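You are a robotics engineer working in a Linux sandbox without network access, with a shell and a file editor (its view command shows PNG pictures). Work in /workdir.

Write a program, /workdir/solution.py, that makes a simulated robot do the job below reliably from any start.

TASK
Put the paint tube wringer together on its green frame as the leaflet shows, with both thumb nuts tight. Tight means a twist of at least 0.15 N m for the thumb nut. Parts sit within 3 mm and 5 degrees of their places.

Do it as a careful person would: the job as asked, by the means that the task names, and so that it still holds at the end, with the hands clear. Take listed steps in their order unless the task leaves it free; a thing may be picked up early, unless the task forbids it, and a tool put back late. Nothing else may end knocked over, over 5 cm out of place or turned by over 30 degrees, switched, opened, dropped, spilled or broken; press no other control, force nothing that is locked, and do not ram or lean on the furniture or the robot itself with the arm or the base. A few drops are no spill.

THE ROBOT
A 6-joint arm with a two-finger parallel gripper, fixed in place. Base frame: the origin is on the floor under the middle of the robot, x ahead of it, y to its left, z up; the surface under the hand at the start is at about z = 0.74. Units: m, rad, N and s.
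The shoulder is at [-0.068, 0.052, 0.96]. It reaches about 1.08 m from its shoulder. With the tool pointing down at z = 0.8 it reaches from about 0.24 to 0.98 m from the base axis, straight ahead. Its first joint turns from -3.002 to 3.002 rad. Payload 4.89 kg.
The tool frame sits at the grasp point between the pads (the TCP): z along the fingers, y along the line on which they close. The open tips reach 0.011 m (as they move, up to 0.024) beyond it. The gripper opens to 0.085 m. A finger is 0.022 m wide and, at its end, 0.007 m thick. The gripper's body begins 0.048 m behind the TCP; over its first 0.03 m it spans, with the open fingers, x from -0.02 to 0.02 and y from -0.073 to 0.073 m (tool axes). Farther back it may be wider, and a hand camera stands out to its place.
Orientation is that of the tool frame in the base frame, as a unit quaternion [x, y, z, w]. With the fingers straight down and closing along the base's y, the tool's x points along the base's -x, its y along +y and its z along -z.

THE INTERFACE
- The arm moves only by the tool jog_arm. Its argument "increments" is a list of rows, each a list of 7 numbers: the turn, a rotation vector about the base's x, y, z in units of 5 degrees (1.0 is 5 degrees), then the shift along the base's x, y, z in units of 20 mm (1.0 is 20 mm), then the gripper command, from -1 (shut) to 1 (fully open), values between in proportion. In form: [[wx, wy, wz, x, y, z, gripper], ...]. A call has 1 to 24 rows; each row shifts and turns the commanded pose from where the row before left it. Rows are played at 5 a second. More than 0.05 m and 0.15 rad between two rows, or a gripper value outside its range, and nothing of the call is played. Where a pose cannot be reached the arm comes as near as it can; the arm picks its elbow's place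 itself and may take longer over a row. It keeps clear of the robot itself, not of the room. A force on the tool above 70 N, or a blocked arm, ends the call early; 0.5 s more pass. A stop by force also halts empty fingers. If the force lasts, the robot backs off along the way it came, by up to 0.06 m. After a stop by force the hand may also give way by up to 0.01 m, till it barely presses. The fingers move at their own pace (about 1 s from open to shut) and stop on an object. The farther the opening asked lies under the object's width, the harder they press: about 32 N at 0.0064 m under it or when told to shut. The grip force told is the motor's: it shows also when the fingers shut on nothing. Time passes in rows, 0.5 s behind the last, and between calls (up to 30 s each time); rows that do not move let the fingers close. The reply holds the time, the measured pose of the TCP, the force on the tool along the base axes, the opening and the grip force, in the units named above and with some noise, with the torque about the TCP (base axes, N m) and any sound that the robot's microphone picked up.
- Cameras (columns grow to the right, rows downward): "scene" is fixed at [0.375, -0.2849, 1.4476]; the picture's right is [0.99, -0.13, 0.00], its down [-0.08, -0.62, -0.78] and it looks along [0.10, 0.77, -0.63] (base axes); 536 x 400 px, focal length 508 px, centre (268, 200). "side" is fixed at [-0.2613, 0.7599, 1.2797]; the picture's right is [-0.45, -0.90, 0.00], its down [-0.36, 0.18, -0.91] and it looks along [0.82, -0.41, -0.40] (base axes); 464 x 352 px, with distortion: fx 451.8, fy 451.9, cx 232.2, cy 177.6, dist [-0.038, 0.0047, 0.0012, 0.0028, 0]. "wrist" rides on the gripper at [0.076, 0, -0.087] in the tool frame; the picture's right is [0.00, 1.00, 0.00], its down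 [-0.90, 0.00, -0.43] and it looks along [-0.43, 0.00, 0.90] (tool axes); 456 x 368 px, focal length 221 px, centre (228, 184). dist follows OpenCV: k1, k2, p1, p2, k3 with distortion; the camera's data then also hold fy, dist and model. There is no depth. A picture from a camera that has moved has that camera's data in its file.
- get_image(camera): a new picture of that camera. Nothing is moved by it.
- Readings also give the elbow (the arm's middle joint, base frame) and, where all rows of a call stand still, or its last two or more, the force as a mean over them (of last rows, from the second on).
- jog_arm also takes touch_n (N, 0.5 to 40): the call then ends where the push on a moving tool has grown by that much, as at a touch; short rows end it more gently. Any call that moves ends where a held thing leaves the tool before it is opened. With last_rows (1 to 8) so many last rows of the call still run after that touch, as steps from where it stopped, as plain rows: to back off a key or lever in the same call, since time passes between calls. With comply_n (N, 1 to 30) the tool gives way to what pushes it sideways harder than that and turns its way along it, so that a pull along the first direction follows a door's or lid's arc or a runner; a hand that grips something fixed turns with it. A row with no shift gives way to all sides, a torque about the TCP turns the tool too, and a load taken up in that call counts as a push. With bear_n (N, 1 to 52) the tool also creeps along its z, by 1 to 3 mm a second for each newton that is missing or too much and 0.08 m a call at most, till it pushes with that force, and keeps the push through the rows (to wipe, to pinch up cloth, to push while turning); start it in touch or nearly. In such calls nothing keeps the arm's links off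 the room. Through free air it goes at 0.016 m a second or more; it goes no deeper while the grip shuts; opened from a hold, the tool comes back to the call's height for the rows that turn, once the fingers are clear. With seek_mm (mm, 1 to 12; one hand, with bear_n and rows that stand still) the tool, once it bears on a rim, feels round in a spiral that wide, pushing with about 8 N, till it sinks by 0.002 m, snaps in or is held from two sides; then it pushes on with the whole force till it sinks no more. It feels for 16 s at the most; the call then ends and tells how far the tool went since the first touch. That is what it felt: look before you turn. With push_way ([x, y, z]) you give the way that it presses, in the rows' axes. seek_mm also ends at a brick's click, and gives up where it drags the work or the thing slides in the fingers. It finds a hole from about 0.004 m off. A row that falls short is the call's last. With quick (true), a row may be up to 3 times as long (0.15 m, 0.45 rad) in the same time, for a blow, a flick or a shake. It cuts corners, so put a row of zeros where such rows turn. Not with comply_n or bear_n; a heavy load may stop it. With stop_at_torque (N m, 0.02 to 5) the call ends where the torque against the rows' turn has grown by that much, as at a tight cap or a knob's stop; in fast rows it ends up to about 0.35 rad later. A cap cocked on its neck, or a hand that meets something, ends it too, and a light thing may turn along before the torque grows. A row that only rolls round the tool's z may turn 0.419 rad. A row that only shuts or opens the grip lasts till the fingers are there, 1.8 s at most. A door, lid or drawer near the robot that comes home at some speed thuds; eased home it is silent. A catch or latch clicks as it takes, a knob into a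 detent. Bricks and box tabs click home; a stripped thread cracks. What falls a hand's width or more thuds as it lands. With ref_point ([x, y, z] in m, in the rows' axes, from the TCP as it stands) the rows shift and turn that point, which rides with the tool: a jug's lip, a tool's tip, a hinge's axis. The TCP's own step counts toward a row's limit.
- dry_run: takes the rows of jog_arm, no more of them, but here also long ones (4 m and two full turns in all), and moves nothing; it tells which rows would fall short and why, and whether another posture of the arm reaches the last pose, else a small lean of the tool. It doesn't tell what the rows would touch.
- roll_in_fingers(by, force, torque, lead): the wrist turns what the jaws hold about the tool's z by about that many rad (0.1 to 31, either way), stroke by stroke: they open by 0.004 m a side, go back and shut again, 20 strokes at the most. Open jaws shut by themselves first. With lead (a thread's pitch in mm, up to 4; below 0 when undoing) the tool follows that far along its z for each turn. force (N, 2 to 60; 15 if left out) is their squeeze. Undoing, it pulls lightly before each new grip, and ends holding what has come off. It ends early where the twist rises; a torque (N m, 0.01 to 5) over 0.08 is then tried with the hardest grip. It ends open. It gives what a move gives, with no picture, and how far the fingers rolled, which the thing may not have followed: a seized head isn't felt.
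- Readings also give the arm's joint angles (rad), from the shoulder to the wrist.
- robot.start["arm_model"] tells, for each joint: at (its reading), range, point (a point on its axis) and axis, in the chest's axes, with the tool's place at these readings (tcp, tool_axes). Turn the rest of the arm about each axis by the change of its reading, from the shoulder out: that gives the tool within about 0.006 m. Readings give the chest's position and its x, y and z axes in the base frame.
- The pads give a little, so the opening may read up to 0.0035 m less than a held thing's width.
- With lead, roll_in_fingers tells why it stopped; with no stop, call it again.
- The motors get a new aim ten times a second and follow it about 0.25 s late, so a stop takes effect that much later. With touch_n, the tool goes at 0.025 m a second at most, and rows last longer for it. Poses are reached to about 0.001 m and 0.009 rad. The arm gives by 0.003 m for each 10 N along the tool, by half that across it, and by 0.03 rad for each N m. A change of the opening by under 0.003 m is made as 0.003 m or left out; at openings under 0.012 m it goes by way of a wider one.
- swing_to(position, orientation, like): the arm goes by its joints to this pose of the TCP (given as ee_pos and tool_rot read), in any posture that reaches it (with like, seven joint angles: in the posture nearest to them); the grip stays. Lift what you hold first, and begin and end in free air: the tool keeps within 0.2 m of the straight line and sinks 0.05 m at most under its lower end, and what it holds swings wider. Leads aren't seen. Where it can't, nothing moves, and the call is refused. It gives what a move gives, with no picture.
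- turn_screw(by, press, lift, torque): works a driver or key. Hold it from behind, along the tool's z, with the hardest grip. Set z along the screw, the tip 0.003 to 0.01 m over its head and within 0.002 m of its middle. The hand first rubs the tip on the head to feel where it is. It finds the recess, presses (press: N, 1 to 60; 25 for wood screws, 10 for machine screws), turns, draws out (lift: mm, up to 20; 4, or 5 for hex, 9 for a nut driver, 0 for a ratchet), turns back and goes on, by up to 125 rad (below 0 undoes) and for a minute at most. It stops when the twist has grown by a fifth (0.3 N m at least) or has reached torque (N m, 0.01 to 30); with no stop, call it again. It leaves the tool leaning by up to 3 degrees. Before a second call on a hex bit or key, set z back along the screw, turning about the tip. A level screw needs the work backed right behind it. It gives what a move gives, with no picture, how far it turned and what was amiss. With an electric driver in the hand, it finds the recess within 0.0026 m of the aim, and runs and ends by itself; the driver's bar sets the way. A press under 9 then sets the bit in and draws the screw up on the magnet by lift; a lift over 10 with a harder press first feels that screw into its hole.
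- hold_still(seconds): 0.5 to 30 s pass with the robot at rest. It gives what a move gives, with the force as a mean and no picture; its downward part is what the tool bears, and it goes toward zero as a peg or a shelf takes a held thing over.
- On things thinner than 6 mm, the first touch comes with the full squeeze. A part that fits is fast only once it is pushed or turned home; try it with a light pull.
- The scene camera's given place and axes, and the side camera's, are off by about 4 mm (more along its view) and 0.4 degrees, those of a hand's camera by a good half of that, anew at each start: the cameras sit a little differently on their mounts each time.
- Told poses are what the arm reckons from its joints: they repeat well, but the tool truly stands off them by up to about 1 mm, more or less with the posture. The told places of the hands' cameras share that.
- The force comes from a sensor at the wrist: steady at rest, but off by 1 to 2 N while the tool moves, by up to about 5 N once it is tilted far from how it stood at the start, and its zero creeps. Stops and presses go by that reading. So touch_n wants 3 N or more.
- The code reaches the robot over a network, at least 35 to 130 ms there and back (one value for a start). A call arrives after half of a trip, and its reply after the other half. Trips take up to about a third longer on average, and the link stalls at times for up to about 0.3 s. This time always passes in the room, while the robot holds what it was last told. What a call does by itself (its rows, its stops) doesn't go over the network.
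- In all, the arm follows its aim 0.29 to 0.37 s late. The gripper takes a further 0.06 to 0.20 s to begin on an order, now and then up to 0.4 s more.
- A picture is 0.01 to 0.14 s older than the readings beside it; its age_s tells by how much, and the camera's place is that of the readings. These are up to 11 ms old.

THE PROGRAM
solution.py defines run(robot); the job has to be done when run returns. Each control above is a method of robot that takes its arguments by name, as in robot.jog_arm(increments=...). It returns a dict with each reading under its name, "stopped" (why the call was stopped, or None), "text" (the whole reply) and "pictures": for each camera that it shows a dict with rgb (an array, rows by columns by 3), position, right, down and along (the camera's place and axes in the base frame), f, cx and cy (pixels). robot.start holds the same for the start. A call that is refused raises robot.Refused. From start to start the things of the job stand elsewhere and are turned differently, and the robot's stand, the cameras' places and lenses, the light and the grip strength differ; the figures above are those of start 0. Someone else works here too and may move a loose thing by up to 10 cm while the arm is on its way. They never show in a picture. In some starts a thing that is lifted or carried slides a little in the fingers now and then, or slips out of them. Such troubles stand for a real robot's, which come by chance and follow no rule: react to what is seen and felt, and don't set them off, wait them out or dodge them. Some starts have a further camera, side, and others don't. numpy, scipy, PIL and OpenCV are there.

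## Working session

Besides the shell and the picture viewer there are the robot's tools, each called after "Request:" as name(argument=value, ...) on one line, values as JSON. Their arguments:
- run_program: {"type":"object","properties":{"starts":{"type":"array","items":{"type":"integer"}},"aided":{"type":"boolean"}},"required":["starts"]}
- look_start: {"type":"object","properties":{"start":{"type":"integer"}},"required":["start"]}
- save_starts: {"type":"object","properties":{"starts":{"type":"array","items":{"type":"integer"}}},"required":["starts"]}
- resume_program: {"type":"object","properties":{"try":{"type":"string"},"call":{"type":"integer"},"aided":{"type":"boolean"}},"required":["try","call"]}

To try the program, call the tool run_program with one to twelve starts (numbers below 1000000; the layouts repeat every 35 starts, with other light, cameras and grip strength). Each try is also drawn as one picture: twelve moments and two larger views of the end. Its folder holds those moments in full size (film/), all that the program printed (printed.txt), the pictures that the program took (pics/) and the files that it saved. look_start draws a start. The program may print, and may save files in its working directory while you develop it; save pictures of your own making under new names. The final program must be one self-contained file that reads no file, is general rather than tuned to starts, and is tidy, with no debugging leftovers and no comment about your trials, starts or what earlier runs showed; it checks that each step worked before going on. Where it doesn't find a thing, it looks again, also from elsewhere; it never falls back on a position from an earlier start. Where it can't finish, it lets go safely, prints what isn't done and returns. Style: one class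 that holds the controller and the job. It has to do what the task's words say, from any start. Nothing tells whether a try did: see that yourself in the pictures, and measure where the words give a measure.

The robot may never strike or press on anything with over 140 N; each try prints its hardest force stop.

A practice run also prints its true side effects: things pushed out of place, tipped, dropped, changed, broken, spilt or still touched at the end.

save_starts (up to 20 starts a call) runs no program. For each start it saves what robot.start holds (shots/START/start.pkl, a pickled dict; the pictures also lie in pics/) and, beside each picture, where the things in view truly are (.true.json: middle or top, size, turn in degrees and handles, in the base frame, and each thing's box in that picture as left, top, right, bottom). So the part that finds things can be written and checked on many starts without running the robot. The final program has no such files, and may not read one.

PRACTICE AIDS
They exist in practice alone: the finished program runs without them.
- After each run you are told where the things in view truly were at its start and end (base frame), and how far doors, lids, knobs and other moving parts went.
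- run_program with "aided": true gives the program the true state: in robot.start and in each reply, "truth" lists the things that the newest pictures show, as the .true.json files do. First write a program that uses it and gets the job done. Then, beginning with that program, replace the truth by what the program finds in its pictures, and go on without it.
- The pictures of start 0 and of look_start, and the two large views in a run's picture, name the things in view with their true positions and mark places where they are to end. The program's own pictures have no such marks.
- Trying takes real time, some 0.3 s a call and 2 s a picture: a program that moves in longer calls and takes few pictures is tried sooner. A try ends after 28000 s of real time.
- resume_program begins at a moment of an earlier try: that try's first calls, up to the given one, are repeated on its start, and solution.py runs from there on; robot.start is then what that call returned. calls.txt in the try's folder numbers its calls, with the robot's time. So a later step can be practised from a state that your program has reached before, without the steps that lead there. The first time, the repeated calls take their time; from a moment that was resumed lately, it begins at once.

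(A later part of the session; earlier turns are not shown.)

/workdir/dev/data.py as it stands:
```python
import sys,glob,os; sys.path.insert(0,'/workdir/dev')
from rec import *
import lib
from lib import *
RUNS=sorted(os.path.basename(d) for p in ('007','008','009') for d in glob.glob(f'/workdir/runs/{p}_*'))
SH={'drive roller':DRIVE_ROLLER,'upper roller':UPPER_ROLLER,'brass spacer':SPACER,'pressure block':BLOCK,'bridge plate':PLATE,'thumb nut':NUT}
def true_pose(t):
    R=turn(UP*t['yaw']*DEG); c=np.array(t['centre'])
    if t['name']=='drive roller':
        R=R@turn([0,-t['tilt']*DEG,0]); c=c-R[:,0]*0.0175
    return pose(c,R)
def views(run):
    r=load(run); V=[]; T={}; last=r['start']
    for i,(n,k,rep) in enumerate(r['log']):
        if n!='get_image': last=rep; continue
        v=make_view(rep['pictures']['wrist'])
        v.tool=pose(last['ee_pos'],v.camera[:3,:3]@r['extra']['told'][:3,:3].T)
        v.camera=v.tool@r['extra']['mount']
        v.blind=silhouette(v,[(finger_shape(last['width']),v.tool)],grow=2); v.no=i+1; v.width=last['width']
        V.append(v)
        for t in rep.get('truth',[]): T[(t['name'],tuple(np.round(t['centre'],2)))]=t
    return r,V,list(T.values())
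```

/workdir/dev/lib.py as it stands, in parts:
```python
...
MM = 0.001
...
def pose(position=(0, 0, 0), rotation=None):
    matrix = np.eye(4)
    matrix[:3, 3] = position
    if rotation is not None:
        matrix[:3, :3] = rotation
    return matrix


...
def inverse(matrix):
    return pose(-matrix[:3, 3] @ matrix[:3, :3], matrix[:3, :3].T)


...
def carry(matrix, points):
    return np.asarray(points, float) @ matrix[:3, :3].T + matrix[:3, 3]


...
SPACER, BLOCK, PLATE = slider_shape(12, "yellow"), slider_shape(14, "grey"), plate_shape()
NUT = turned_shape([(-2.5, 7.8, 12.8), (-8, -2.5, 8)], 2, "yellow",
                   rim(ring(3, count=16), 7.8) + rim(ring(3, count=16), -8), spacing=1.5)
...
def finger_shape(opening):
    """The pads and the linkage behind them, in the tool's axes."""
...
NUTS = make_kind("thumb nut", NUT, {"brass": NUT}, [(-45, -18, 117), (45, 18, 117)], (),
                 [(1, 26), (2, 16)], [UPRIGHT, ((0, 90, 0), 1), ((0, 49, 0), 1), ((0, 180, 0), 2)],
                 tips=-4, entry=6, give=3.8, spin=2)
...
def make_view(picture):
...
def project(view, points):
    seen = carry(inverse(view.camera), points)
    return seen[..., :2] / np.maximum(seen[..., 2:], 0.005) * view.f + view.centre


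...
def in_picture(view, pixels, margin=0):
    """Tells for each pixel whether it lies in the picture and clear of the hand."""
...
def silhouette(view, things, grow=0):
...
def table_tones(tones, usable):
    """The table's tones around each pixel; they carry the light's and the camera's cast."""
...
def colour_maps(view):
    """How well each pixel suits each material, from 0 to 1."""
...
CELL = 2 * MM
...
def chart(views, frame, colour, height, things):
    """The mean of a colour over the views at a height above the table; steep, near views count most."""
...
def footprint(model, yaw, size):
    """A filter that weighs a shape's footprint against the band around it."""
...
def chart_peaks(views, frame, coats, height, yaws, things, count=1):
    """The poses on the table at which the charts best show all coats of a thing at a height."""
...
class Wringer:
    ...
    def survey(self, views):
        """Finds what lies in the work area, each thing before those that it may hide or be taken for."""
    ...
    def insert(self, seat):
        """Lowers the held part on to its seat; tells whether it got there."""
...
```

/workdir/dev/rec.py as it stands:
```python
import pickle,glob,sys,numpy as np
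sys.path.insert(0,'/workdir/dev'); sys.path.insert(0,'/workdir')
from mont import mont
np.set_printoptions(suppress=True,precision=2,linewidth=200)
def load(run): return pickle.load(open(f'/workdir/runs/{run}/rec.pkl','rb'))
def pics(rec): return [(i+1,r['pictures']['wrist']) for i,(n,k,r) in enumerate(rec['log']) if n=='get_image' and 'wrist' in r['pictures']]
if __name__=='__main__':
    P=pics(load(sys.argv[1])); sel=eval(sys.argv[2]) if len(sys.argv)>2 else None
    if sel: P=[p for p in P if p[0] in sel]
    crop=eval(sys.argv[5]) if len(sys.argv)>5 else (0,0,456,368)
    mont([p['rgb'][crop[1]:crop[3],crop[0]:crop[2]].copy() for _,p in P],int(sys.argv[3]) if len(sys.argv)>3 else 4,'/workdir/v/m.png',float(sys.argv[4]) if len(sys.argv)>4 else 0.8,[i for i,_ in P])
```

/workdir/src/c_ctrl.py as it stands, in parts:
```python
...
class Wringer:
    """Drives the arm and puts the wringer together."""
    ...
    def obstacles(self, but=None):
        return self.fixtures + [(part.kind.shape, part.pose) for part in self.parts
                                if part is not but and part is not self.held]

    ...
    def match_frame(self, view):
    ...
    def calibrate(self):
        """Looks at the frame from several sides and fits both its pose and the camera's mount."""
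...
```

Request:
run_program(starts=[1015,1016,1017,1018,1019,1020,1021,1022,1023,1024,1025,1026], aided=false)

```text
start 1015: the program ran to its end; ended at 826 s after 238 calls; force stops 0; side effects: none; picture: runs/030_start1015/film.png
truly, at the start (base frame, m): drive roller middle [0.588, 0.182, 0.757], turned 142.0 degrees; upper roller middle [0.468, 0.379, 0.753], turned 164.0 degrees; brass spacer middle [0.578, 0.332, 0.746], turned -65.0 degrees; pressure block middle [0.679, 0.527, 0.747], turned 119.0 degrees; brass spacer middle [0.724, 0.487, 0.746], turned 143.0 degrees; pressure block middle [0.351, 0.534, 0.747], turned -35.0 degrees; bridge plate middle [0.517, 0.571, 0.745], turned -137.0 degrees; thumb nut middle [0.381, 0.33, 0.748], turned 84.0 degrees; thumb nut middle [0.612, 0.571, 0.748], turned 122.0 degrees
truly, at the end (base frame, m): drive roller middle [0.656, 0.433, 0.782], turned -45.0 degrees; upper roller middle [0.644, 0.445, 0.81], turned 135.0 degrees; brass spacer middle [0.675, 0.414, 0.796], turned -45.0 degrees; pressure block middle [0.611, 0.477, 0.825], turned 135.0 degrees; brass spacer middle [0.612, 0.477, 0.796], turned -45.0 degrees; pressure block middle [0.675, 0.414, 0.825], turned -45.0 degrees; bridge plate middle [0.644, 0.446, 0.838], turned 135.0 degrees; thumb nut middle [0.688, 0.426, 0.851], turned 45.0 degrees; thumb nut middle [0.599, 0.465, 0.851], turned 107.0 degrees; roller rest middle [0.778, 0.297, 0.753], turned -45.0 degrees; leaflet middle [0.857, 0.629, 0.873], turned -53.0 degrees

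start 1016: the program ran to its end; ended at 282 s after 115 calls; force stops 0; side effects: none; picture: runs/030_start1016/film.png
truly, at the start (base frame, m): drive roller middle [0.716, 0.297, 0.757], turned -149.0 degrees; upper roller middle [0.498, 0.403, 0.753], turned 156.0 degrees; brass spacer middle [0.539, 0.651, 0.746], turned -36.0 degrees; pressure block middle [0.476, 0.79, 0.747], turned 111.0 degrees; brass spacer middle [0.493, 0.602, 0.746], turned -64.0 degrees; pressure block middle [0.441, 0.625, 0.747], turned 154.0 degrees; bridge plate middle [0.526, 0.494, 0.745], turned 137.0 degrees; thumb nut middle [0.425, 0.572, 0.748], turned -114.0 degrees; thumb nut middle [0.324, 0.626, 0.748], turned -27.0 degrees
truly, at the end (base frame, m): drive roller middle [0.655, 0.575, 0.782], turned -45.0 degrees; upper roller middle [0.498, 0.403, 0.753], turned 156.0 degrees; brass spacer middle [0.611, 0.619, 0.796], turned -45.0 degrees; pressure block middle [0.476, 0.79, 0.747], turned 111.0 degrees; brass spacer middle [0.493, 0.602, 0.746], turned -64.0 degrees; pressure block middle [0.441, 0.625, 0.747], turned 154.0 degrees; bridge plate middle [0.526, 0.494, 0.745], turned 137.0 degrees; thumb nut middle [0.425, 0.572, 0.748], turned -114.0 degrees; thumb nut middle [0.324, 0.626, 0.748], turned -27.0 degrees; pink colour block middle [0.392, 0.93, 0.748], turned -52.0 degrees; yellow colour block middle [0.452, 0.99, 0.748], turned -42.0 degrees; red colour block middle [0.332, 0.87, 0.748], turned -39.0 degrees; teal colour block middle [0.272, 0.81, 0.748], turned -39.0 degrees; wheel disc middle [0.24, 1.047, 0.773], turned -45.0 degrees; knurled knob middle [0.187, 0.88, 0.748], turned -45.0 degrees; leaflet middle [0.43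, 1.237, 0.873], turned -45.0 degrees
Not done, as the brass spacer lies where the hand can't get at it: brass spacer, upper roller, pressure block, pressure block, bridge plate, thumb nut, thumb nut

start 1017: the program ran to its end; ended at 863 s after 237 calls; force stops 0; side effects: none; picture: runs/030_start1017/film.png
truly, at the start (base frame, m): drive roller middle [0.386, 0.424, 0.757], turned -45.0 degrees; upper roller middle [0.517, 0.286, 0.753], turned -21.0 degrees; brass spacer middle [0.411, 0.674, 0.746], turned 36.0 degrees; pressure block middle [0.475, 0.788, 0.747], turned -132.0 degrees; brass spacer middle [0.504, 0.657, 0.746], turned -95.0 degrees; pressure block middle [0.347, 0.709, 0.747], turned -123.0 degrees; bridge plate middle [0.506, 0.461, 0.745], turned -34.0 degrees; thumb nut middle [0.611, 0.471, 0.748], turned -15.0 degrees; thumb nut middle [0.688, 0.526, 0.748], turned 154.0 degrees; roller rest middle [0.672, 0.403, 0.753], turned -45.0 degrees
truly, at the end (base frame, m): drive roller middle [0.55, 0.54, 0.782], turned -45.0 degrees; upper roller middle [0.537, 0.552, 0.81], turned -45.0 degrees; brass spacer middle [0.569, 0.52, 0.796], turned -45.0 degrees; pressure block middle [0.569, 0.52, 0.825], turned 135.0 degrees; brass spacer middle [0.506, 0.583, 0.796], turned -45.0 degrees; pressure block middle [0.506, 0.583, 0.825], turned -45.0 degrees; bridge plate middle [0.538, 0.551, 0.838], turned -45.0 degrees; thumb nut middle [0.493, 0.571, 0.851], turned -127.0 degrees; thumb nut middle [0.582, 0.532, 0.851], turned 133.0 degrees; leaflet middle [0.777, 0.644, 0.873], turned -49.0 degrees; roller rest middle [0.672, 0.403, 0.753], turned -45.0 degrees

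start 1018: the program ran to its end; ended at 847 s after 243 calls; force stops 0; side effects: none; picture: runs/030_start1018/film.png
truly, at the start (base frame, m): drive roller middle [0.696, 0.156, 0.757], turned -23.0 degrees; upper roller middle [0.521, 0.405, 0.753], turned 151.0 degrees; brass spacer middle [0.42, 0.361, 0.746], turned -141.0 degrees; pressure block middle [0.434, 0.55, 0.747], turned -137.0 degrees; brass spacer middle [0.614, 0.265, 0.746], turned -15.0 degrees; pressure block middle [0.715, 0.534, 0.747], turned 139.0 degrees; bridge plate middle [0.547, 0.56, 0.745], turned 114.0 degrees; thumb nut middle [0.746, 0.435, 0.748], turned 149.0 degrees; thumb nut middle [0.845, 0.361, 0.748], turned 105.0 degrees
truly, at the end (base frame, m): drive roller middle [0.657, 0.433, 0.782], turned -45.0 degrees; upper roller middle [0.643, 0.446, 0.81], turned 135.0 degrees; brass spacer middle [0.675, 0.414, 0.796], turned -45.0 degrees; pressure block middle [0.675, 0.414, 0.825], turned 135.0 degrees; brass spacer middle [0.612, 0.477, 0.796], turned -45.0 degrees; pressure block middle [0.612, 0.477, 0.825], turned 135.0 degrees; bridge plate middle [0.644, 0.446, 0.838], turned 136.0 degrees; thumb nut middle [0.599, 0.465, 0.851], turned 106.0 degrees; thumb nut middle [0.688, 0.427, 0.851], turned 71.0 degrees; roller rest middle [0.778, 0.297, 0.753], turned -45.0 degrees; leaflet middle [0.894, 0.564, 0.873], turned -49.0 degrees

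start 1019: the program ran to its end; ended at 899 s after 251 calls; force stops 0; side effects: none; picture: runs/030_start1019/film.png
truly, at the start (base frame, m): drive roller middle [0.816, 0.183, 0.757], turned -140.0 degrees; upper roller middle [0.699, 0.551, 0.753], turned 2.0 degrees; brass spacer middle [0.663, 0.622, 0.746], turned 44.0 degrees; pressure block middle [0.479, 0.436, 0.747], turned -21.0 degrees; brass spacer middle [0.518, 0.617, 0.746], turned -31.0 degrees; pressure block middle [0.547, 0.383, 0.747], turned -34.0 degrees; bridge plate middle [0.613, 0.221, 0.745], turned -76.0 degrees; thumb nut middle [0.347, 0.494, 0.748], turned 177.0 degrees; thumb nut middle [0.493, 0.512, 0.748], turned 178.0 degrees; teal colour block middle [0.272, 0.668, 0.748], turned -39.0 degrees
truly, at the end (base frame, m): drive roller middle [0.656, 0.432, 0.782], turned -45.0 degrees; upper roller middle [0.643, 0.447, 0.81], turned -45.0 degrees; brass spacer middle [0.611, 0.477, 0.796], turned 135.0 degrees; pressure block middle [0.675, 0.414, 0.825], turned -45.0 degrees; brass spacer middle [0.675, 0.414, 0.796], turned -45.0 degrees; pressure block middle [0.612, 0.477, 0.825], turned -45.0 degrees; bridge plate middle [0.644, 0.445, 0.838], turned 135.0 degrees; thumb nut middle [0.688, 0.426, 0.851], turned 123.0 degrees; thumb nut middle [0.599, 0.465, 0.851], turned 152.0 degrees; roller rest middle [0.784, 0.263, 0.753], turned -41.0 degrees; leaflet middle [0.878, 0.639, 0.873], turned -44.0 degrees

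start 1020: the program ran to its end; ended at 808 s after 237 calls; force stops 0; side effects: none; picture: runs/030_start1020/film.png
truly, at the start (base frame, m): drive roller middle [0.907, 0.484, 0.757], turned -74.0 degrees; upper roller middle [0.508, 0.431, 0.763], turned -107.0 degrees; brass spacer middle [0.63, 0.474, 0.746], turned -113.0 degrees; pressure block middle [0.639, 0.688, 0.747], turned 164.0 degrees; brass spacer middle [0.584, 0.511, 0.746], turned -78.0 degrees; pressure block middle [0.549, 0.777, 0.747], turned -24.0 degrees; bridge plate middle [0.489, 0.422, 0.745], turned 129.0 degrees; thumb nut middle [0.458, 0.559, 0.748], turned -43.0 degrees; thumb nut middle [0.539, 0.612, 0.748], turned 35.0 degrees
truly, at the end (base frame, m): drive roller middle [0.691, 0.54, 0.782], turned -45.0 degrees; upper roller middle [0.679, 0.551, 0.81], turned 135.0 degrees; brass spacer middle [0.71, 0.52, 0.796], turned -45.0 degrees; pressure block middle [0.647, 0.583, 0.825], turned 135.0 degrees; brass spacer middle [0.647, 0.584, 0.796], turned -45.0 degrees; pressure block middle [0.711, 0.52, 0.825], turned -45.0 degrees; bridge plate middle [0.679, 0.551, 0.838], turned 135.0 degrees; thumb nut middle [0.723, 0.532, 0.851], turned -102.0 degrees; thumb nut middle [0.634, 0.571, 0.851], turned -1.0 degrees; roller rest middle [0.813, 0.403, 0.753], turned -45.0 degrees; leaflet middle [0.919, 0.72, 0.873], turned -47.0 degrees

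start 1021: the program ran to its end; ended at 859 s after 254 calls; force stops 0; side effects: none; picture: runs/030_start1021/film.png
truly, at the start (base frame, m): drive roller middle [0.655, 0.352, 0.757], turned 12.0 degrees; upper roller middle [0.756, 0.618, 0.753], turned -82.0 degrees; brass spacer middle [0.42, 0.754, 0.746], turned 131.0 degrees; pressure block middle [0.395, 0.8, 0.747], turned 166.0 degrees; brass spacer middle [0.36, 0.577, 0.746], turned 7.0 degrees; pressure block middle [0.499, 0.541, 0.747], turned -166.0 degrees; bridge plate middle [0.509, 0.398, 0.745], turned 124.0 degrees; thumb nut middle [0.485, 0.674, 0.748], turned 30.0 degrees; thumb nut middle [0.549, 0.739, 0.748], turned 102.0 degrees; roller rest middle [0.742, 0.474, 0.753], turned -45.0 degrees
truly, at the end (base frame, m): drive roller middle [0.621, 0.61, 0.782], turned -45.0 degrees; upper roller middle [0.607, 0.623, 0.81], turned 135.0 degrees; brass spacer middle [0.576, 0.655, 0.796], turned 135.0 degrees; pressure block middle [0.64, 0.591, 0.825], turned 135.0 degrees; brass spacer middle [0.64, 0.591, 0.796], turned -45.0 degrees; pressure block middle [0.576, 0.655, 0.825], turned -45.0 degrees; bridge plate middle [0.608, 0.623, 0.838], turned -45.0 degrees; thumb nut middle [0.563, 0.642, 0.851], turned 3.0 degrees; thumb nut middle [0.652, 0.603, 0.851], turned 48.0 degrees; roller rest middle [0.742, 0.474, 0.753], turned -45.0 degrees; leaflet middle [0.861, 0.79, 0.873], turned -41.0 degrees

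start 1022: the program ran to its end; ended at 961 s after 292 calls; force stops 0; side effects: none; picture: runs/030_start1022/film.png
truly, at the start (base frame, m): drive roller middle [0.727, 0.274, 0.757], turned -131.0 degrees; upper roller middle [0.571, 0.389, 0.753], turned -176.0 degrees; brass spacer middle [0.485, 0.522, 0.746], turned -133.0 degrees; pressure block middle [0.53, 0.452, 0.747], turned 21.0 degrees; brass spacer middle [0.396, 0.426, 0.746], turned 48.0 degrees; pressure block middle [0.512, 0.327, 0.747], turned -120.0 degrees; bridge plate middle [0.749, 0.544, 0.745], turned -41.0 degrees; thumb nut middle [0.492, 0.666, 0.748], turned 8.0 degrees; thumb nut middle [0.387, 0.534, 0.748], turned 64.0 degrees
truly, at the end (base frame, m): drive roller middle [0.62, 0.539, 0.782], turned -45.0 degrees; upper roller middle [0.607, 0.552, 0.81], turned 135.0 degrees; brass spacer middle [0.576, 0.584, 0.796], turned 135.0 degrees; pressure block middle [0.576, 0.584, 0.825], turned 135.0 degrees; brass spacer middle [0.64, 0.52, 0.796], turned 135.0 degrees; pressure block middle [0.64, 0.52, 0.825], turned -45.0 degrees; bridge plate middle [0.608, 0.552, 0.838], turned -45.0 degrees; thumb nut middle [0.564, 0.571, 0.851], turned -42.0 degrees; thumb nut middle [0.653, 0.532, 0.851], turned 18.0 degrees; roller rest middle [0.742, 0.403, 0.753], turned -45.0 degrees; leaflet middle [0.875, 0.679, 0.873], turned -41.0 degrees

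start 1023: the program ran to its end; ended at 1077 s after 329 calls; force stops 0; side effects: none; picture: runs/030_start1023/film.png
truly, at the start (base frame, m): drive roller middle [0.867, 0.214, 0.757], turned 45.0 degrees; upper roller middle [0.615, 0.355, 0.753], turned -57.0 degrees; brass spacer middle [0.525, 0.521, 0.746], turned 110.0 degrees; pressure block middle [0.483, 0.576, 0.747], turned 129.0 degrees; brass spacer middle [0.586, 0.643, 0.746], turned -50.0 degrees; pressure block middle [0.622, 0.585, 0.747], turned 68.0 degrees; bridge plate middle [0.459, 0.385, 0.745], turned -162.0 degrees; thumb nut middle [0.758, 0.411, 0.748], turned -16.0 degrees; thumb nut middle [0.658, 0.548, 0.748], turned -167.0 degrees
truly, at the end (base frame, m): drive roller middle [0.657, 0.433, 0.782], turned -45.0 degrees; upper roller middle [0.643, 0.446, 0.81], turned -45.0 degrees; brass spacer middle [0.611, 0.478, 0.796], turned 135.0 degrees; pressure block middle [0.675, 0.414, 0.825], turned 135.0 degrees; brass spacer middle [0.675, 0.414, 0.796], turned -45.0 degrees; pressure block middle [0.611, 0.478, 0.825], turned 135.0 degrees; bridge plate middle [0.643, 0.445, 0.838], turned 135.0 degrees; thumb nut middle [0.688, 0.427, 0.851], turned -64.0 degrees; thumb nut middle [0.599, 0.465, 0.851], turned -178.0 degrees; roller rest middle [0.778, 0.297, 0.753], turned -45.0 degrees; leaflet middle [0.875, 0.643, 0.873], turned -44.0 degrees

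start 1024: the program ran to its end; ended at 1086 s after 326 calls; force stops 0; side effects: none; picture: runs/030_start1024/film.png
truly, at the start (base frame, m): drive roller middle [0.857, 0.259, 0.757], turned -118.0 degrees; upper roller middle [0.885, 0.509, 0.753], turned 101.0 degrees; brass spacer middle [0.416, 0.744, 0.746], turned 137.0 degrees; pressure block middle [0.585, 0.68, 0.747], turned 53.0 degrees; brass spacer middle [0.602, 0.371, 0.746], turned 142.0 degrees; pressure block middle [0.64, 0.708, 0.747], turned -146.0 degrees; bridge plate middle [0.551, 0.437, 0.745], turned 31.0 degrees; thumb nut middle [0.455, 0.583, 0.748], turned 60.0 degrees; thumb nut middle [0.475, 0.647, 0.748], turned 92.0 degrees
truly, at the end (base frame, m): drive roller middle [0.691, 0.539, 0.782], turned -45.0 degrees; upper roller middle [0.678, 0.553, 0.81], turned -45.0 degrees; brass spacer middle [0.711, 0.52, 0.796], turned 135.0 degrees; pressure block middle [0.647, 0.584, 0.825], turned 135.0 degrees; brass spacer middle [0.647, 0.584, 0.796], turned 135.0 degrees; pressure block middle [0.71, 0.52, 0.825], turned 135.0 degrees; bridge plate middle [0.679, 0.552, 0.838], turned -45.0 degrees; thumb nut middle [0.723, 0.532, 0.851], turned 9.0 degrees; thumb nut middle [0.634, 0.571, 0.851], turned -157.0 degrees; roller rest middle [0.813, 0.403, 0.753], turned -45.0 degrees; leaflet middle [0.832, 0.8, 0.873], turned -43.0 degrees

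start 1025: the program ran to its end; ended at 826 s after 242 calls; force stops 0; side effects: none; picture: runs/030_start1025/film.png
truly, at the start (base frame, m): drive roller middle [0.81, 0.287, 0.764], turned -16.0 degrees; upper roller middle [0.58, 0.33, 0.763], turned 79.0 degrees; brass spacer middle [0.454, 0.666, 0.746], turned 144.0 degrees; pressure block middle [0.496, 0.578, 0.747], turned -79.0 degrees; brass spacer middle [0.679, 0.242, 0.746], turned -59.0 degrees; pressure block middle [0.396, 0.453, 0.747], turned 152.0 degrees; bridge plate middle [0.559, 0.362, 0.745], turned -39.0 degrees; thumb nut middle [0.292, 0.517, 0.748], turned 174.0 degrees; thumb nut middle [0.484, 0.425, 0.748], turned 122.0 degrees
truly, at the end (base frame, m): drive roller middle [0.621, 0.468, 0.782], turned -45.0 degrees; upper roller middle [0.607, 0.481, 0.81], turned -45.0 degrees; brass spacer middle [0.576, 0.513, 0.796], turned 135.0 degrees; pressure block middle [0.576, 0.513, 0.825], turned -45.0 degrees; brass spacer middle [0.64, 0.449, 0.796], turned -45.0 degrees; pressure block middle [0.64, 0.449, 0.825], turned 135.0 degrees; bridge plate middle [0.607, 0.481, 0.838], turned -45.0 degrees; thumb nut middle [0.653, 0.462, 0.851], turned 124.0 degrees; thumb nut middle [0.564, 0.5, 0.851], turned 99.0 degrees; leaflet middle [0.869, 0.575, 0.873], turned -43.0 degrees; roller rest middle [0.802, 0.326, 0.753], turned -16.0 degrees

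start 1026: the program ran to its end; ended at 889 s after 255 calls; force stops 0; side effects: none; picture: runs/030_start1026/film.png
truly, at the start (base frame, m): drive roller middle [0.71, 0.133, 0.757], turned -39.0 degrees; upper roller middle [0.826, 0.392, 0.753], turned 139.0 degrees; brass spacer middle [0.725, 0.489, 0.746], turned -153.0 degrees; pressure block middle [0.647, 0.531, 0.747], turned -158.0 degrees; brass spacer middle [0.612, 0.363, 0.746], turned -100.0 degrees; pressure block middle [0.576, 0.535, 0.747], turned 49.0 degrees; bridge plate middle [0.46, 0.45, 0.745], turned 91.0 degrees; thumb nut middle [0.541, 0.256, 0.748], turned -109.0 degrees; thumb nut middle [0.739, 0.383, 0.748], turned -92.0 degrees; roller rest middle [0.778, 0.297, 0.753], turned -45.0 degrees
truly, at the end (base frame, m): drive roller middle [0.657, 0.433, 0.782], turned -45.0 degrees; upper roller middle [0.644, 0.446, 0.81], turned 135.0 degrees; brass spacer middle [0.612, 0.477, 0.796], turned -45.0 degrees; pressure block middle [0.612, 0.477, 0.825], turned 134.0 degrees; brass spacer middle [0.675, 0.414, 0.796], turned -45.0 degrees; pressure block middle [0.675, 0.414, 0.825], turned 135.0 degrees; bridge plate middle [0.644, 0.446, 0.838], turned -45.0 degrees; thumb nut middle [0.688, 0.426, 0.851], turned -133.0 degrees; thumb nut middle [0.599, 0.465, 0.851], turned -78.0 degrees; leaflet middle [0.824, 0.616, 0.873], turned -44.0 degrees; roller rest middle [0.778, 0.297, 0.753], turned -45.0 degrees
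```

```bash
cd /workdir && ls runs/030_start1016 runs/030_start1016/pics | tr '\n' ' '; echo; tail -50 runs/030_start1016/calls.txt | cut -c1-160; cd dev; python3 - <<'E'
from data import *
for run in ('015_start4','019_start4','025_start109'):
    r=load(run); seen=[]
    for i,(n,k,rep) in enumerate(r['log']):
        for t in rep.get('truth',[]):
            if t['name']=='roller rest' and (not seen or seen[-1][1:]!=(list(np.round(t['centre'],3)),t['yaw'])): seen.append((i,list(np.round(t['centre'],3)),t['yaw']))
    print(run,seen)
E
```

```text
runs/030_start1016: calls.txt film film.png pics printed.txt solution.py  runs/030_start1016/pics: 000_scene.json 000_scene.png 000_side.json 000_side.png 000_wrist.json 000_wrist.png 004_wrist.json 004_wrist.png 006_wrist.json 006_wrist.png 009_wrist.json 009_wrist.png 011_wrist.json 011_wrist.png 014_wrist.json 014_wrist.png 016_wrist.json 016_wrist.png 019_wrist.json 019_wrist.png 022_wrist.json 022_wrist.png 024_wrist.json 024_wrist.png 027_wrist.json 027_wrist.png 029_wrist.json 029_wrist.png 032_wrist.json 032_wrist.png 034_wrist.json 034_wrist.png 037_wrist.json 037_wrist.png 039_wrist.json 039_wrist.png 042_wrist.json 042_wrist.png 044_wrist.json 044_wrist.png 047_wrist.json 047_wrist.png 055_wrist.json 055_wrist.png 058_wrist.json 058_wrist.png 065_wrist.json 065_wrist.png 068_wrist.json 068_wrist.png 076_wrist.json 076_wrist.png 084_wrist.json 084_wrist.png 093_wrist.json 093_wrist.png 096_wrist.json 096_wrist.png 098_wrist.json 098_wrist.png 100_wrist.json 100_wrist.png 102_wrist.json 102_wrist.png 104_wrist.json 104_wrist.png 107_wrist.json 107_wrist.png 109_wrist.json 109_wrist.png 111_wrist.json 111_wrist.png 113_wrist.json 113_wrist.png 115_wrist.json 115_wrist.png 118_wrist.json 118_wrist.png 121_wrist.json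 121_wrist.png 123_wrist.json 123_wrist.png 125_wrist.json 125_wrist.png 127_wrist.json 127_wrist.png 129_wrist.json 129_wrist.png 131_wrist.json 131_wrist.png 133_wrist.json 133_wrist.png 135_wrist.json 135_wrist.png 
66 183.9 s jog_arm
67 185.3 s jog_arm
68 185.3 s get_image
69 187.0 s jog_arm
70 188.3 s jog_arm
71 189.7 s jog_arm
72 195.2 s jog_arm
73 196.3 s jog_arm
74 198.3 s jog_arm
75 201.1 s jog_arm
76 201.1 s get_image
77 207.6 s jog_arm
78 207.7 s get_image
79 209.5 s jog_arm
80 209.5 s get_image
81 211.2 s jog_arm
82 211.2 s get_image
83 212.8 s jog_arm
84 212.9 s get_image
85 216.4 s jog_arm
86 216.5 s get_image
87 219.4 s jog_arm
88 219.4 s get_image
89 222.0 s jog_arm
90 222.1 s get_image
91 226.1 s jog_arm
92 226.2 s get_image
93 228.2 s jog_arm
94 228.3 s get_image
95 230.3 s jog_arm
96 230.4 s get_image
97 232.4 s jog_arm
98 232.4 s get_image
99 264.4 s jog_arm
100 264.4 s get_image
101 266.2 s jog_arm
102 266.3 s get_image
103 267.9 s jog_arm
104 268.0 s get_image
105 269.6 s jog_arm
106 269.7 s get_image
107 271.9 s jog_arm
108 271.9 s get_image
109 274.3 s jog_arm
110 274.4 s get_image
111 276.0 s jog_arm
112 276.1 s get_image
113 277.7 s jog_arm
114 277.8 s get_image
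115 282.5 s jog_arm
015_start4 [(0, [np.float64(0.784), np.float64(0.263), np.float64(0.753)], -41.0), (35, [np.float64(0.783), np.float64(0.264), np.float64(0.753)], -41.0)]
019_start4 [(0, [np.float64(0.784), np.float64(0.263), np.float64(0.753)], -41.0), (41, [np.float64(0.785), np.float64(0.26), np.float64(0.753)], -39.0), (70, [np.float64(0.786), np.float64(0.26), np.float64(0.753)], -39.0)]
025_start109 [(0, [np.float64(0.784), np.float64(0.263), np.float64(0.753)], -41.0), (73, [np.float64(0.783), np.float64(0.264), np.float64(0.753)], -41.0)]
```

View /workdir/runs/030_start1016/film.png

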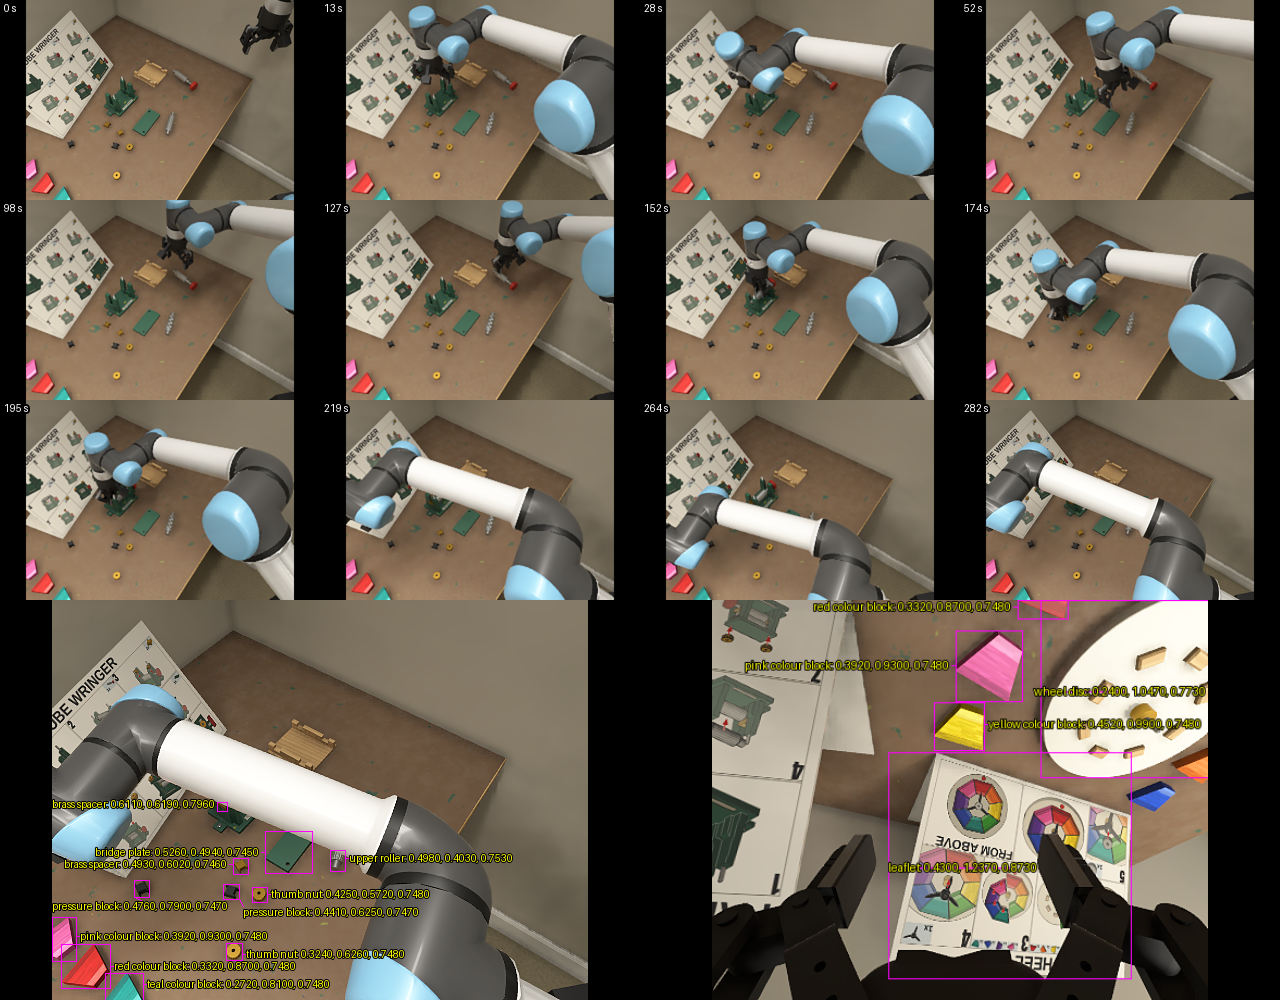

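```bash
cd /workdir && cat runs/030_start1016/pics/004_wrist.json; echo; cat > dev/replay.py <<'E'
"""offline survey from a run's saved pictures"""
import json,pickle
from data import *
from PIL import Image
cv2.setNumThreads(1)
def pic(path):
    d=json.load(open(path[:-4]+'.json')); d['rgb']=np.array(Image.open(path).convert('RGB')); return d
def setup(run,count=40):
    files=sorted(glob.glob(f'/workdir/runs/{run}/pics/*_wrist.png'))
    class R: pass
    ro=R(); ro.start=load('028_start170')['start']; j=Wringer(ro)
    told=j.told_mount; V=[]
    for f in files[1:count]:
        v=make_view(pic(f)); v.tool=v.camera@inverse(told); v.no=os.path.basename(f)[:3]
        v.blind=silhouette(v,[(finger_shape(0.085),v.tool)],grow=2); V.append(v)
    k=0
    while True:
        j.frame=j.match_frame(V[k]); k+=1
        if j.frame is not None: break
    j.circle_frame=lambda lowest: V[k:k+6]
    j.calibrate(); j.finds=[]
    for v in V: v.camera=v.tool@j.mount
    return j,V[k:k+12],V[k+12:]
if __name__=='__main__':
    j,V,W=setup(sys.argv[1]); j.survey(V)
    for f in j.finds:
        if f.kind.small: print(f.kind.name,np.round(carry(inverse(j.frame),f.pose[:3,3])/MM),round(f.score,2))
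E
cd dev && python3 replay.py 030_start1016
```

```text
{"position": [0.5322, 0.4917, 1.1646], "right": [-0.7223, 0.6916, 0.0029], "down": [0.6499, 0.6772, 0.3451], "along": [0.2367, 0.2511, -0.9386], "f": 221.3, "cx": 228.0, "cy": 184.0, "age_s": 0.049}
frame match 0.69 0.64
label [0.01 1.  ]
frame [644.4 587.1 739.4] -44.47 share 0.67 mount [ 75.39   2.14 -89.12] [-0.08  0.15 -0.38]
found drive roller [ 258.9 -138.7   15.2] x[-0.25 -0.97  0.07] z[0.02 0.07 1.  ] doubtful  0.45
found upper roller [  27.  -237.5   13.3] x[-0.94 -0.35  0.  ] z[0. 0. 1.] doubtful  0.36
found bridge plate [ -17.5 -148.8    4.7] x[1.   0.04 0.  ] z[0. 0. 1.] seen  0.75
found thumb nut [-144.8 -164.3    8.1] x[ 0.71  0.7  -0.  ] z[0. 0. 1.] seen  0.49
found brass spacer [-119.2  -28.1    6.1] x[-0.99 -0.16  0.  ] z[0. 0. 1.] seen  0.48
found pressure block [-170.  -116.     6.9] x[0.94 0.34 0.  ] z[0. 0. 1.] doubtful  0.44
found pressure block [-263.7   26.5    7.1] x[-0.95  0.31  0.  ] z[0. 0. 1.] doubtful  0.39
found brass spacer [-117.   -94.3    5.9] x[-0.95  0.33  0.  ] z[0. 0. 1.] doubtful  0.33
found thumb nut [-389.9  166.3    8.1] x[ 0.71  0.7  -0.  ] z[0. 0. 1.] doubtful  0.26
brass spacer [-146. -162.    6.] 0.19
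brass spacer [-452.  176.    6.] 0.12
brass spacer [-437.  149.    6.] 0.11
brass spacer [-412.  137.    6.] 0.17
brass spacer [-119.  -28.    6.] 0.48
brass spacer [-399.  175.    6.] 0.33
brass spacer [-117.  -94.    6.] 0.33
pressure block [-170. -116.    7.] 0.44
pressure block [-264.   27.    7.] 0.39
pressure block [ 273. -136.    7.] 0.26
pressure block [-70.  -3.   7.] 0.15
pressure block [  65. -217.    7.] 0.12
pressure block [62.  2.  7.] 0.07
pressure block [ 239. -209.    7.] 0.05
thumb nut [-145. -164.    8.] 0.49
thumb nut [-437.  159.    8.] 0.12
thumb nut [-426.  137.    8.] 0.16
thumb nut [-114.  -28.    8.] 0.17
thumb nut [-117.  -94.    8.] 0.18
thumb nut [-390.  166.    8.] 0.26
thumb nut [-444.  174.    8.] 0.1
```

```bash
cd /workdir/dev && cat > t11.py <<'E'
from replay import *
j,V,W=setup('030_start1016'); j.survey(V)
things=[t for t in j.obstacles() if t[0] not in (SPACER,NUT,BLOCK)]
c=chart(V,j.frame,'brass',0.008,things); b=j.bare; k=chart(V,j.frame,'black',0.007,things)
sc=cv2.filter2D(c,-1,footprint(NUT,0,14))
for p in chart_peaks(V,j.frame,NUTS.coats,0.008,range(0,180,45),things,14):
    q=carry(inverse(j.frame),p[:3,3]); print(np.round(q/MM), round(float(sc[int(round((q[1]+0.42)/CELL)),int(round((q[0]+0.48)/CELL))]),2))
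cv2.imwrite('/workdir/v/m.png',np.uint8(np.clip(np.hstack([c,b,k])[::-1],0,1)*255))
E
python3 t11.py | tail -14; python3 - <<'E'
import sys; sys.path.insert(0,'/workdir/dev')
from data import *
seen={}
for d in sorted(glob.glob('/workdir/runs/0[12]*_start*')):
    run=os.path.basename(d); n=int(run.split('start')[1])%35
    if n in seen or not os.path.exists(d+'/rec.pkl') or run<'014': continue
    r=load(run); F=r['extra']['frame']; T={}
    for _,_,rep in r['log'][:27]:
        for t in rep.get('truth',[]): T[(t['name'],tuple(np.round(t['centre'],2)))]=t
    if not T: continue
    own=np.array([carry(inverse(F),t['centre']) for t in T.values() if t['name'] in SH])
    oth=[(t['name'][:6],*np.round(carry(inverse(F),t['centre'])[:2]/MM).astype(int).tolist()) for t in T.values() if t['name'] not in SH and t['name'] not in ('leaflet','roller rest')]
    oth=sorted(oth,key=lambda o:np.hypot(o[1],o[2]))
    seen[n]=1; print(n,len(own),np.round(own.min(0)[:2]/MM),np.round(own.max(0)[:2]/MM),round(np.hypot(*own[:,:2].T).max()/MM),oth[:2])
E
```

```text
frame match 0.69 0.64
label [0.01 1.  ]
frame [644.4 587.1 739.4] -44.47 share 0.67 mount [ 75.39   2.14 -89.12] [-0.08  0.15 -0.38]
found drive roller [ 258.9 -138.7   15.2] x[-0.25 -0.97  0.07] z[0.02 0.07 1.  ] doubtful  0.45
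found upper roller [  27.  -237.5   13.3] x[-0.94 -0.35  0.  ] z[0. 0. 1.] doubtful  0.36
found bridge plate [ -17.5 -148.8    4.7] x[1.   0.04 0.  ] z[0. 0. 1.] seen  0.75
found thumb nut [-144.8 -164.3    8.1] x[ 0.71  0.7  -0.  ] z[0. 0. 1.] seen  0.49
found brass spacer [-119.2  -28.1    6.1] x[-0.99 -0.16  0.  ] z[0. 0. 1.] seen  0.48
found pressure block [-170.  -116.     6.9] x[0.94 0.34 0.  ] z[0. 0. 1.] doubtful  0.44
found pressure block [-263.7   26.5    7.1] x[-0.95  0.31  0.  ] z[0. 0. 1.] doubtful  0.39
found brass spacer [-117.   -94.3    5.9] x[-0.95  0.33  0.  ] z[0. 0. 1.] doubtful  0.33
found thumb nut [-389.9  166.3    8.1] x[ 0.71  0.7  -0.  ] z[0. 0. 1.] doubtful  0.26
0 9 [-270. -267.] [147.  86.] 305 [('red co', -420, -20), ('pink c', -420, 65)]
1 9 [-262. -233.] [257.  25.] 321 [('red co', -420, -20), ('pink c', -420, 64)]
2 9 [-247. -203.] [173. 123.] 267 [('red co', -420, -21), ('pink c', -421, 65)]
3 9 [-223. -217.] [241. 114.] 293 [('red co', -421, -19), ('pink c', -421, 66)]
10 9 [-250. -197.] [280.  23.] 318 [('red co', -420, -18), ('pink c', -420, 67)]
11 9 [-133. -207.] [268.  90.] 320 [('red co', -420, -20), ('pink c', -419, 65)]
4 9 [-244. -180.] [308. 138.] 314 [('red co', -420, -22), ('pink c', -420, 63)]
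5 9 [-251. -226.] [209. 114.] 260 [('red co', -419, -21), ('pink c', -420, 64)]
6 9 [-275. -229.] [224. 101.] 276 [('red co', -420, -16), ('pink c', -419, 69)]
7 9 [-163. -238.] [280.  94.] 302 [('red co', -420, -19), ('pink c', -419, 66)]
8 9 [-206. -173.] [322.  99.] 322 [('red co', -420, -20), ('pink c', -421, 65)]
9 9 [-323. -181.] [332. 117.] 342 [('red co', -421, -21), ('pink c', -421, 64)]
27 9 [-170. -239.] [218.  74.] 257 [('red co', -420, -20), ('pink c', -420, 65)]
23 9 [-262. -210.] [318. 134.] 344 [('red co', -420, -20), ('pink c', -420, 65)]
33 9 [-269. -233.] [257. 109.] 328 [('red co', -420, -20), ('pink c', -420, 65)]
12 9 [-169. -208.] [335. 139.] 336 [('red co', -420, -18), ('pink c', -419, 66)]
19 9 [-154. -197.] [275. 115.] 282 [('red co', -420, -19), ('pink c', -420, 66)]
13 9 [-276. -241.] [334. 143.] 334 [('red co', -420, -21), ('pink c', -420, 64)]
14 9 [-249. -223.] [170. 204.] 277 [('red co', -420, -21), ('pink c', -420, 64)]
15 9 [-306. -281.] [ 94. 148.] 310 [('red co', -421, -20), ('pink c', -421, 65)]
16 9 [-305. -152.] [50. 82.] 307 [('red co', -421, -20), ('pink c', -421, 65)]
18 9 [-209. -268.] [276. 112.] 286 [('red co', -419, -18), ('pink c', -419, 66)]
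20 9 [-192. -231.] [247. 120.] 313 [('red co', -420, -20), ('pink c', -420, 65)]
21 9 [-342. -174.] [210. 115.] 347 [('red co', -420, -22), ('pink c', -421, 64)]
24 9 [-228. -208.] [285.  94.] 347 [('red co', -420, -21), ('pink c', -420, 64)]
26 9 [-263. -226.] [175. 145.] 290 [('red co', -420, -19), ('pink c', -419, 66)]
28 9 [-343. -153.] [320. 118.] 351 [('red co', -420, -19), ('pink c', -420, 66)]
30 9 [-168. -193.] [109.  79.] 241 [('red co', -420, -18), ('pink c', -420, 67)]
31 9 [-270. -285.] [120.  48.] 313 [('red co', -420, -18), ('pink c', -420, 67)]
32 9 [-294. -117.] [274.  74.] 294 [('red co', -419, -19), ('pink c', -419, 66)]Traceback (most recent call last):
  File "/workdir/dev/t11.py", line 3, in <module>
    things=[t for t in j.obstacles() if t[0] not in (SPACER,NUT,BLOCK)]
                                        ^^^^^^^^^^^^^^^^^^^^^^^^^^^^^^
ValueError: operands could not be broadcast together with shapes (340,3) (2224,3) 
```

View /workdir/v/m.png

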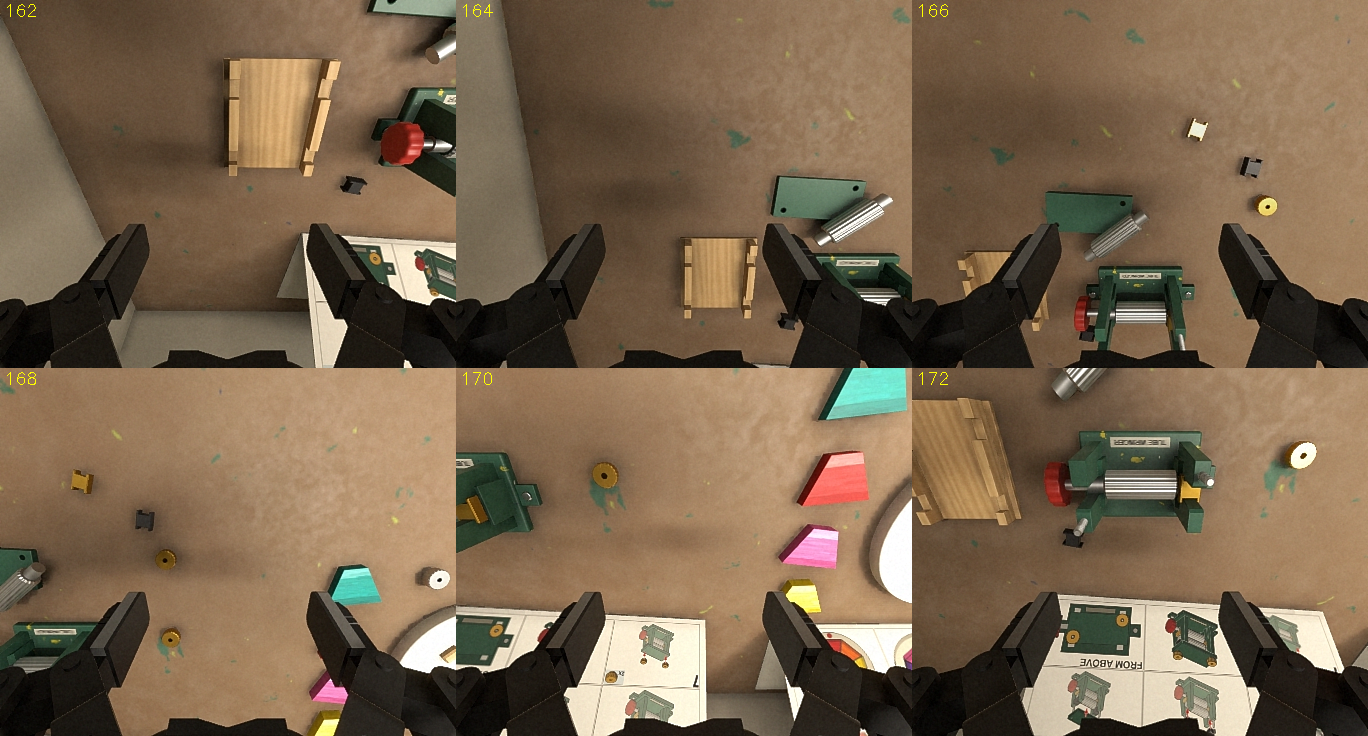

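```bash
cd /workdir/dev && sed -i 's/if t\[0\] not in (SPACER,NUT,BLOCK)/if t[0].radius>0.03/' t11.py && python3 t11.py | tail -14
```

```text
found pressure block [-263.7   26.5    7.1] x[-0.95  0.31  0.  ] z[0. 0. 1.] doubtful  0.39
found brass spacer [-117.   -94.3    5.9] x[-0.95  0.33  0.  ] z[0. 0. 1.] doubtful  0.33
found thumb nut [-389.9  166.3    8.1] x[ 0.71  0.7  -0.  ] z[0. 0. 1.] doubtful  0.26
[-144. -162.    0.] 0.58
[-438.  158.    0.] 0.46
[-410.  136.    0.] 0.41
[-118.  -28.    0.] 0.31
[-116.  -94.    0.] 0.3
[-386.  164.    0.] 0.28
[-452.  174.    0.] 0.27
[-430.  138.    0.] 0.24
[-252. -196.    0.] 0.23
[-400.  182.    0.] 0.18
[-418.  156.    0.] 0.15
```

View /workdir/v/m.png

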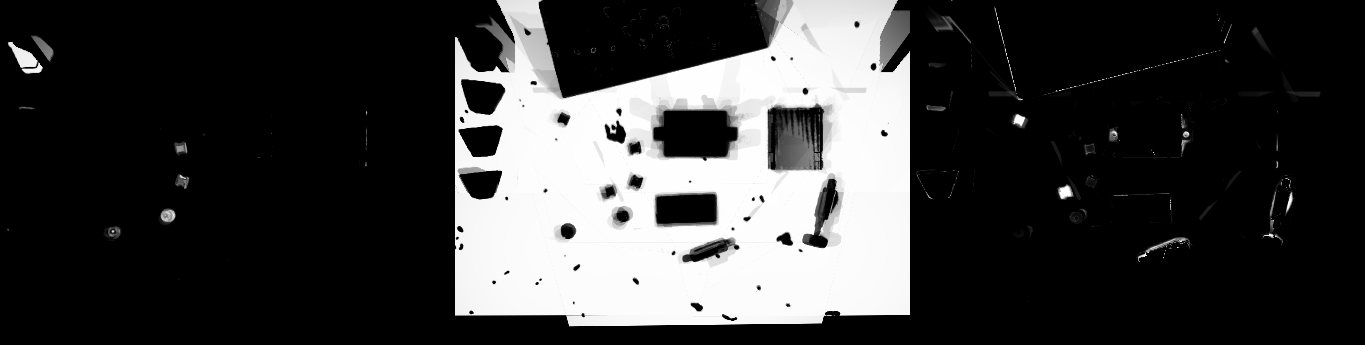

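```bash
cd /workdir/dev && cat > t12.py <<'E'
from replay import *
j,V,W=setup('030_start1016')
tiles=[]
P=[(-119,-28),(-117,-94),(-145,-164),(-255,-198)]
for v in V:
    image = cv2.GaussianBlur(v.image, (0, 0), 0.7)
    red, green, blue = np.log(image + 6).transpose(2, 0, 1)
    tones = np.dstack([red - green, green - blue, green]); tt=table_tones(tones,~v.blind); rel=tones-tt
    out=[]
    for p in P:
        q=carry(j.frame,np.array([[p[0]+5,p[1],13]])*MM); px=project(v,q)
        if in_picture(v,px,8)[0]:
            c,r=px[0].round().astype(int); out.append('%s %s %.1f'%(np.round(rel[r,c],2),image[r,c].astype(int),colour_maps(v)['brass'][r,c]))
        else: out.append('-')
    print(v.no,np.round(tt[150,228],2),*out,sep=' | ')
for v in [V[k] for k in (3,9,10)]: tiles.append(np.vstack([v.image[...,::-1],np.dstack([colour_maps(v)['brass']*255]*3)]))
cv2.imwrite('/workdir/v/m.png',np.uint8(np.hstack(tiles)))
E
python3 t12.py | tail -12
```

```text
006 | [0.22 0.27 4.58] | [0.07 0.73 0.18] [188 141  49] 1.0 | [-0.15  0.26  0.55] [225 214 128] 0.2 | - | -
009 | [0.21 0.26 4.67] | [-0.18 -0.09  0.62] [248 244 210] 0.8 | - | - | -
011 | [0.2  0.24 4.82] | [-0.17 -0.21  0.53] [245 241 237] 0.6 | [-0.17 -0.04  0.55] [242 238 197] 0.4 | [-0.15  0.28  0.5 ] [238 228 134] 0.3 | -
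014 | [0.2  0.24 4.84] | [-0.17 -0.06  0.56] [242 238 199] 0.4 | [-0.17 -0.21  0.54] [244 240 235] 0.5 | [-0.17 -0.15  0.52] [244 240 221] 0.5 | [-0.17  0.21  0.52] [241 233 147] 0.1
016 | [0.2  0.24 4.65] | [-0.18 -0.13  0.6 ] [240 237 211] 0.3 | [-0.17 -0.16  0.6 ] [241 237 220] 0.4 | [-0.09  0.41  0.46] [240 214 109] 1.0 | -
019 | [0.22 0.25 4.59] | [-0.18 -0.21  0.64] [236 231 226] 0.0 | [-0.18 -0.06  0.69] [237 232 193] 0.1 | - | -
022 | [0.23 0.28 4.35] | - | - | - | -
024 | [0.21 0.24 4.55] | - | - | - | -
027 | [0.2  0.24 4.74] | [ 0.06  0.6  -0.01] [167 126  50] 1.0 | - | [-0.17 -0.    0.55] [249 244 193] 0.8 | [-0.18 -0.1   0.49] [249 244 212] 0.8
029 | [0.21 0.25 4.86] | - | - | [ 0.07  0.74 -0.1 ] [112  81  25] 1.0 | [-0.18  0.18  0.62] [241 234 150] 0.1
032 | [0.21 0.25 4.85] | [0.06 0.7  0.08] [159 118  41] 1.0 | [0.05 0.67 0.24] [212 161  60] 1.0 | - | -
034 | [0.22 0.26 4.59] | [-0.17 -0.21  0.55] [234 231 227] 0.0 | - | - | -
```

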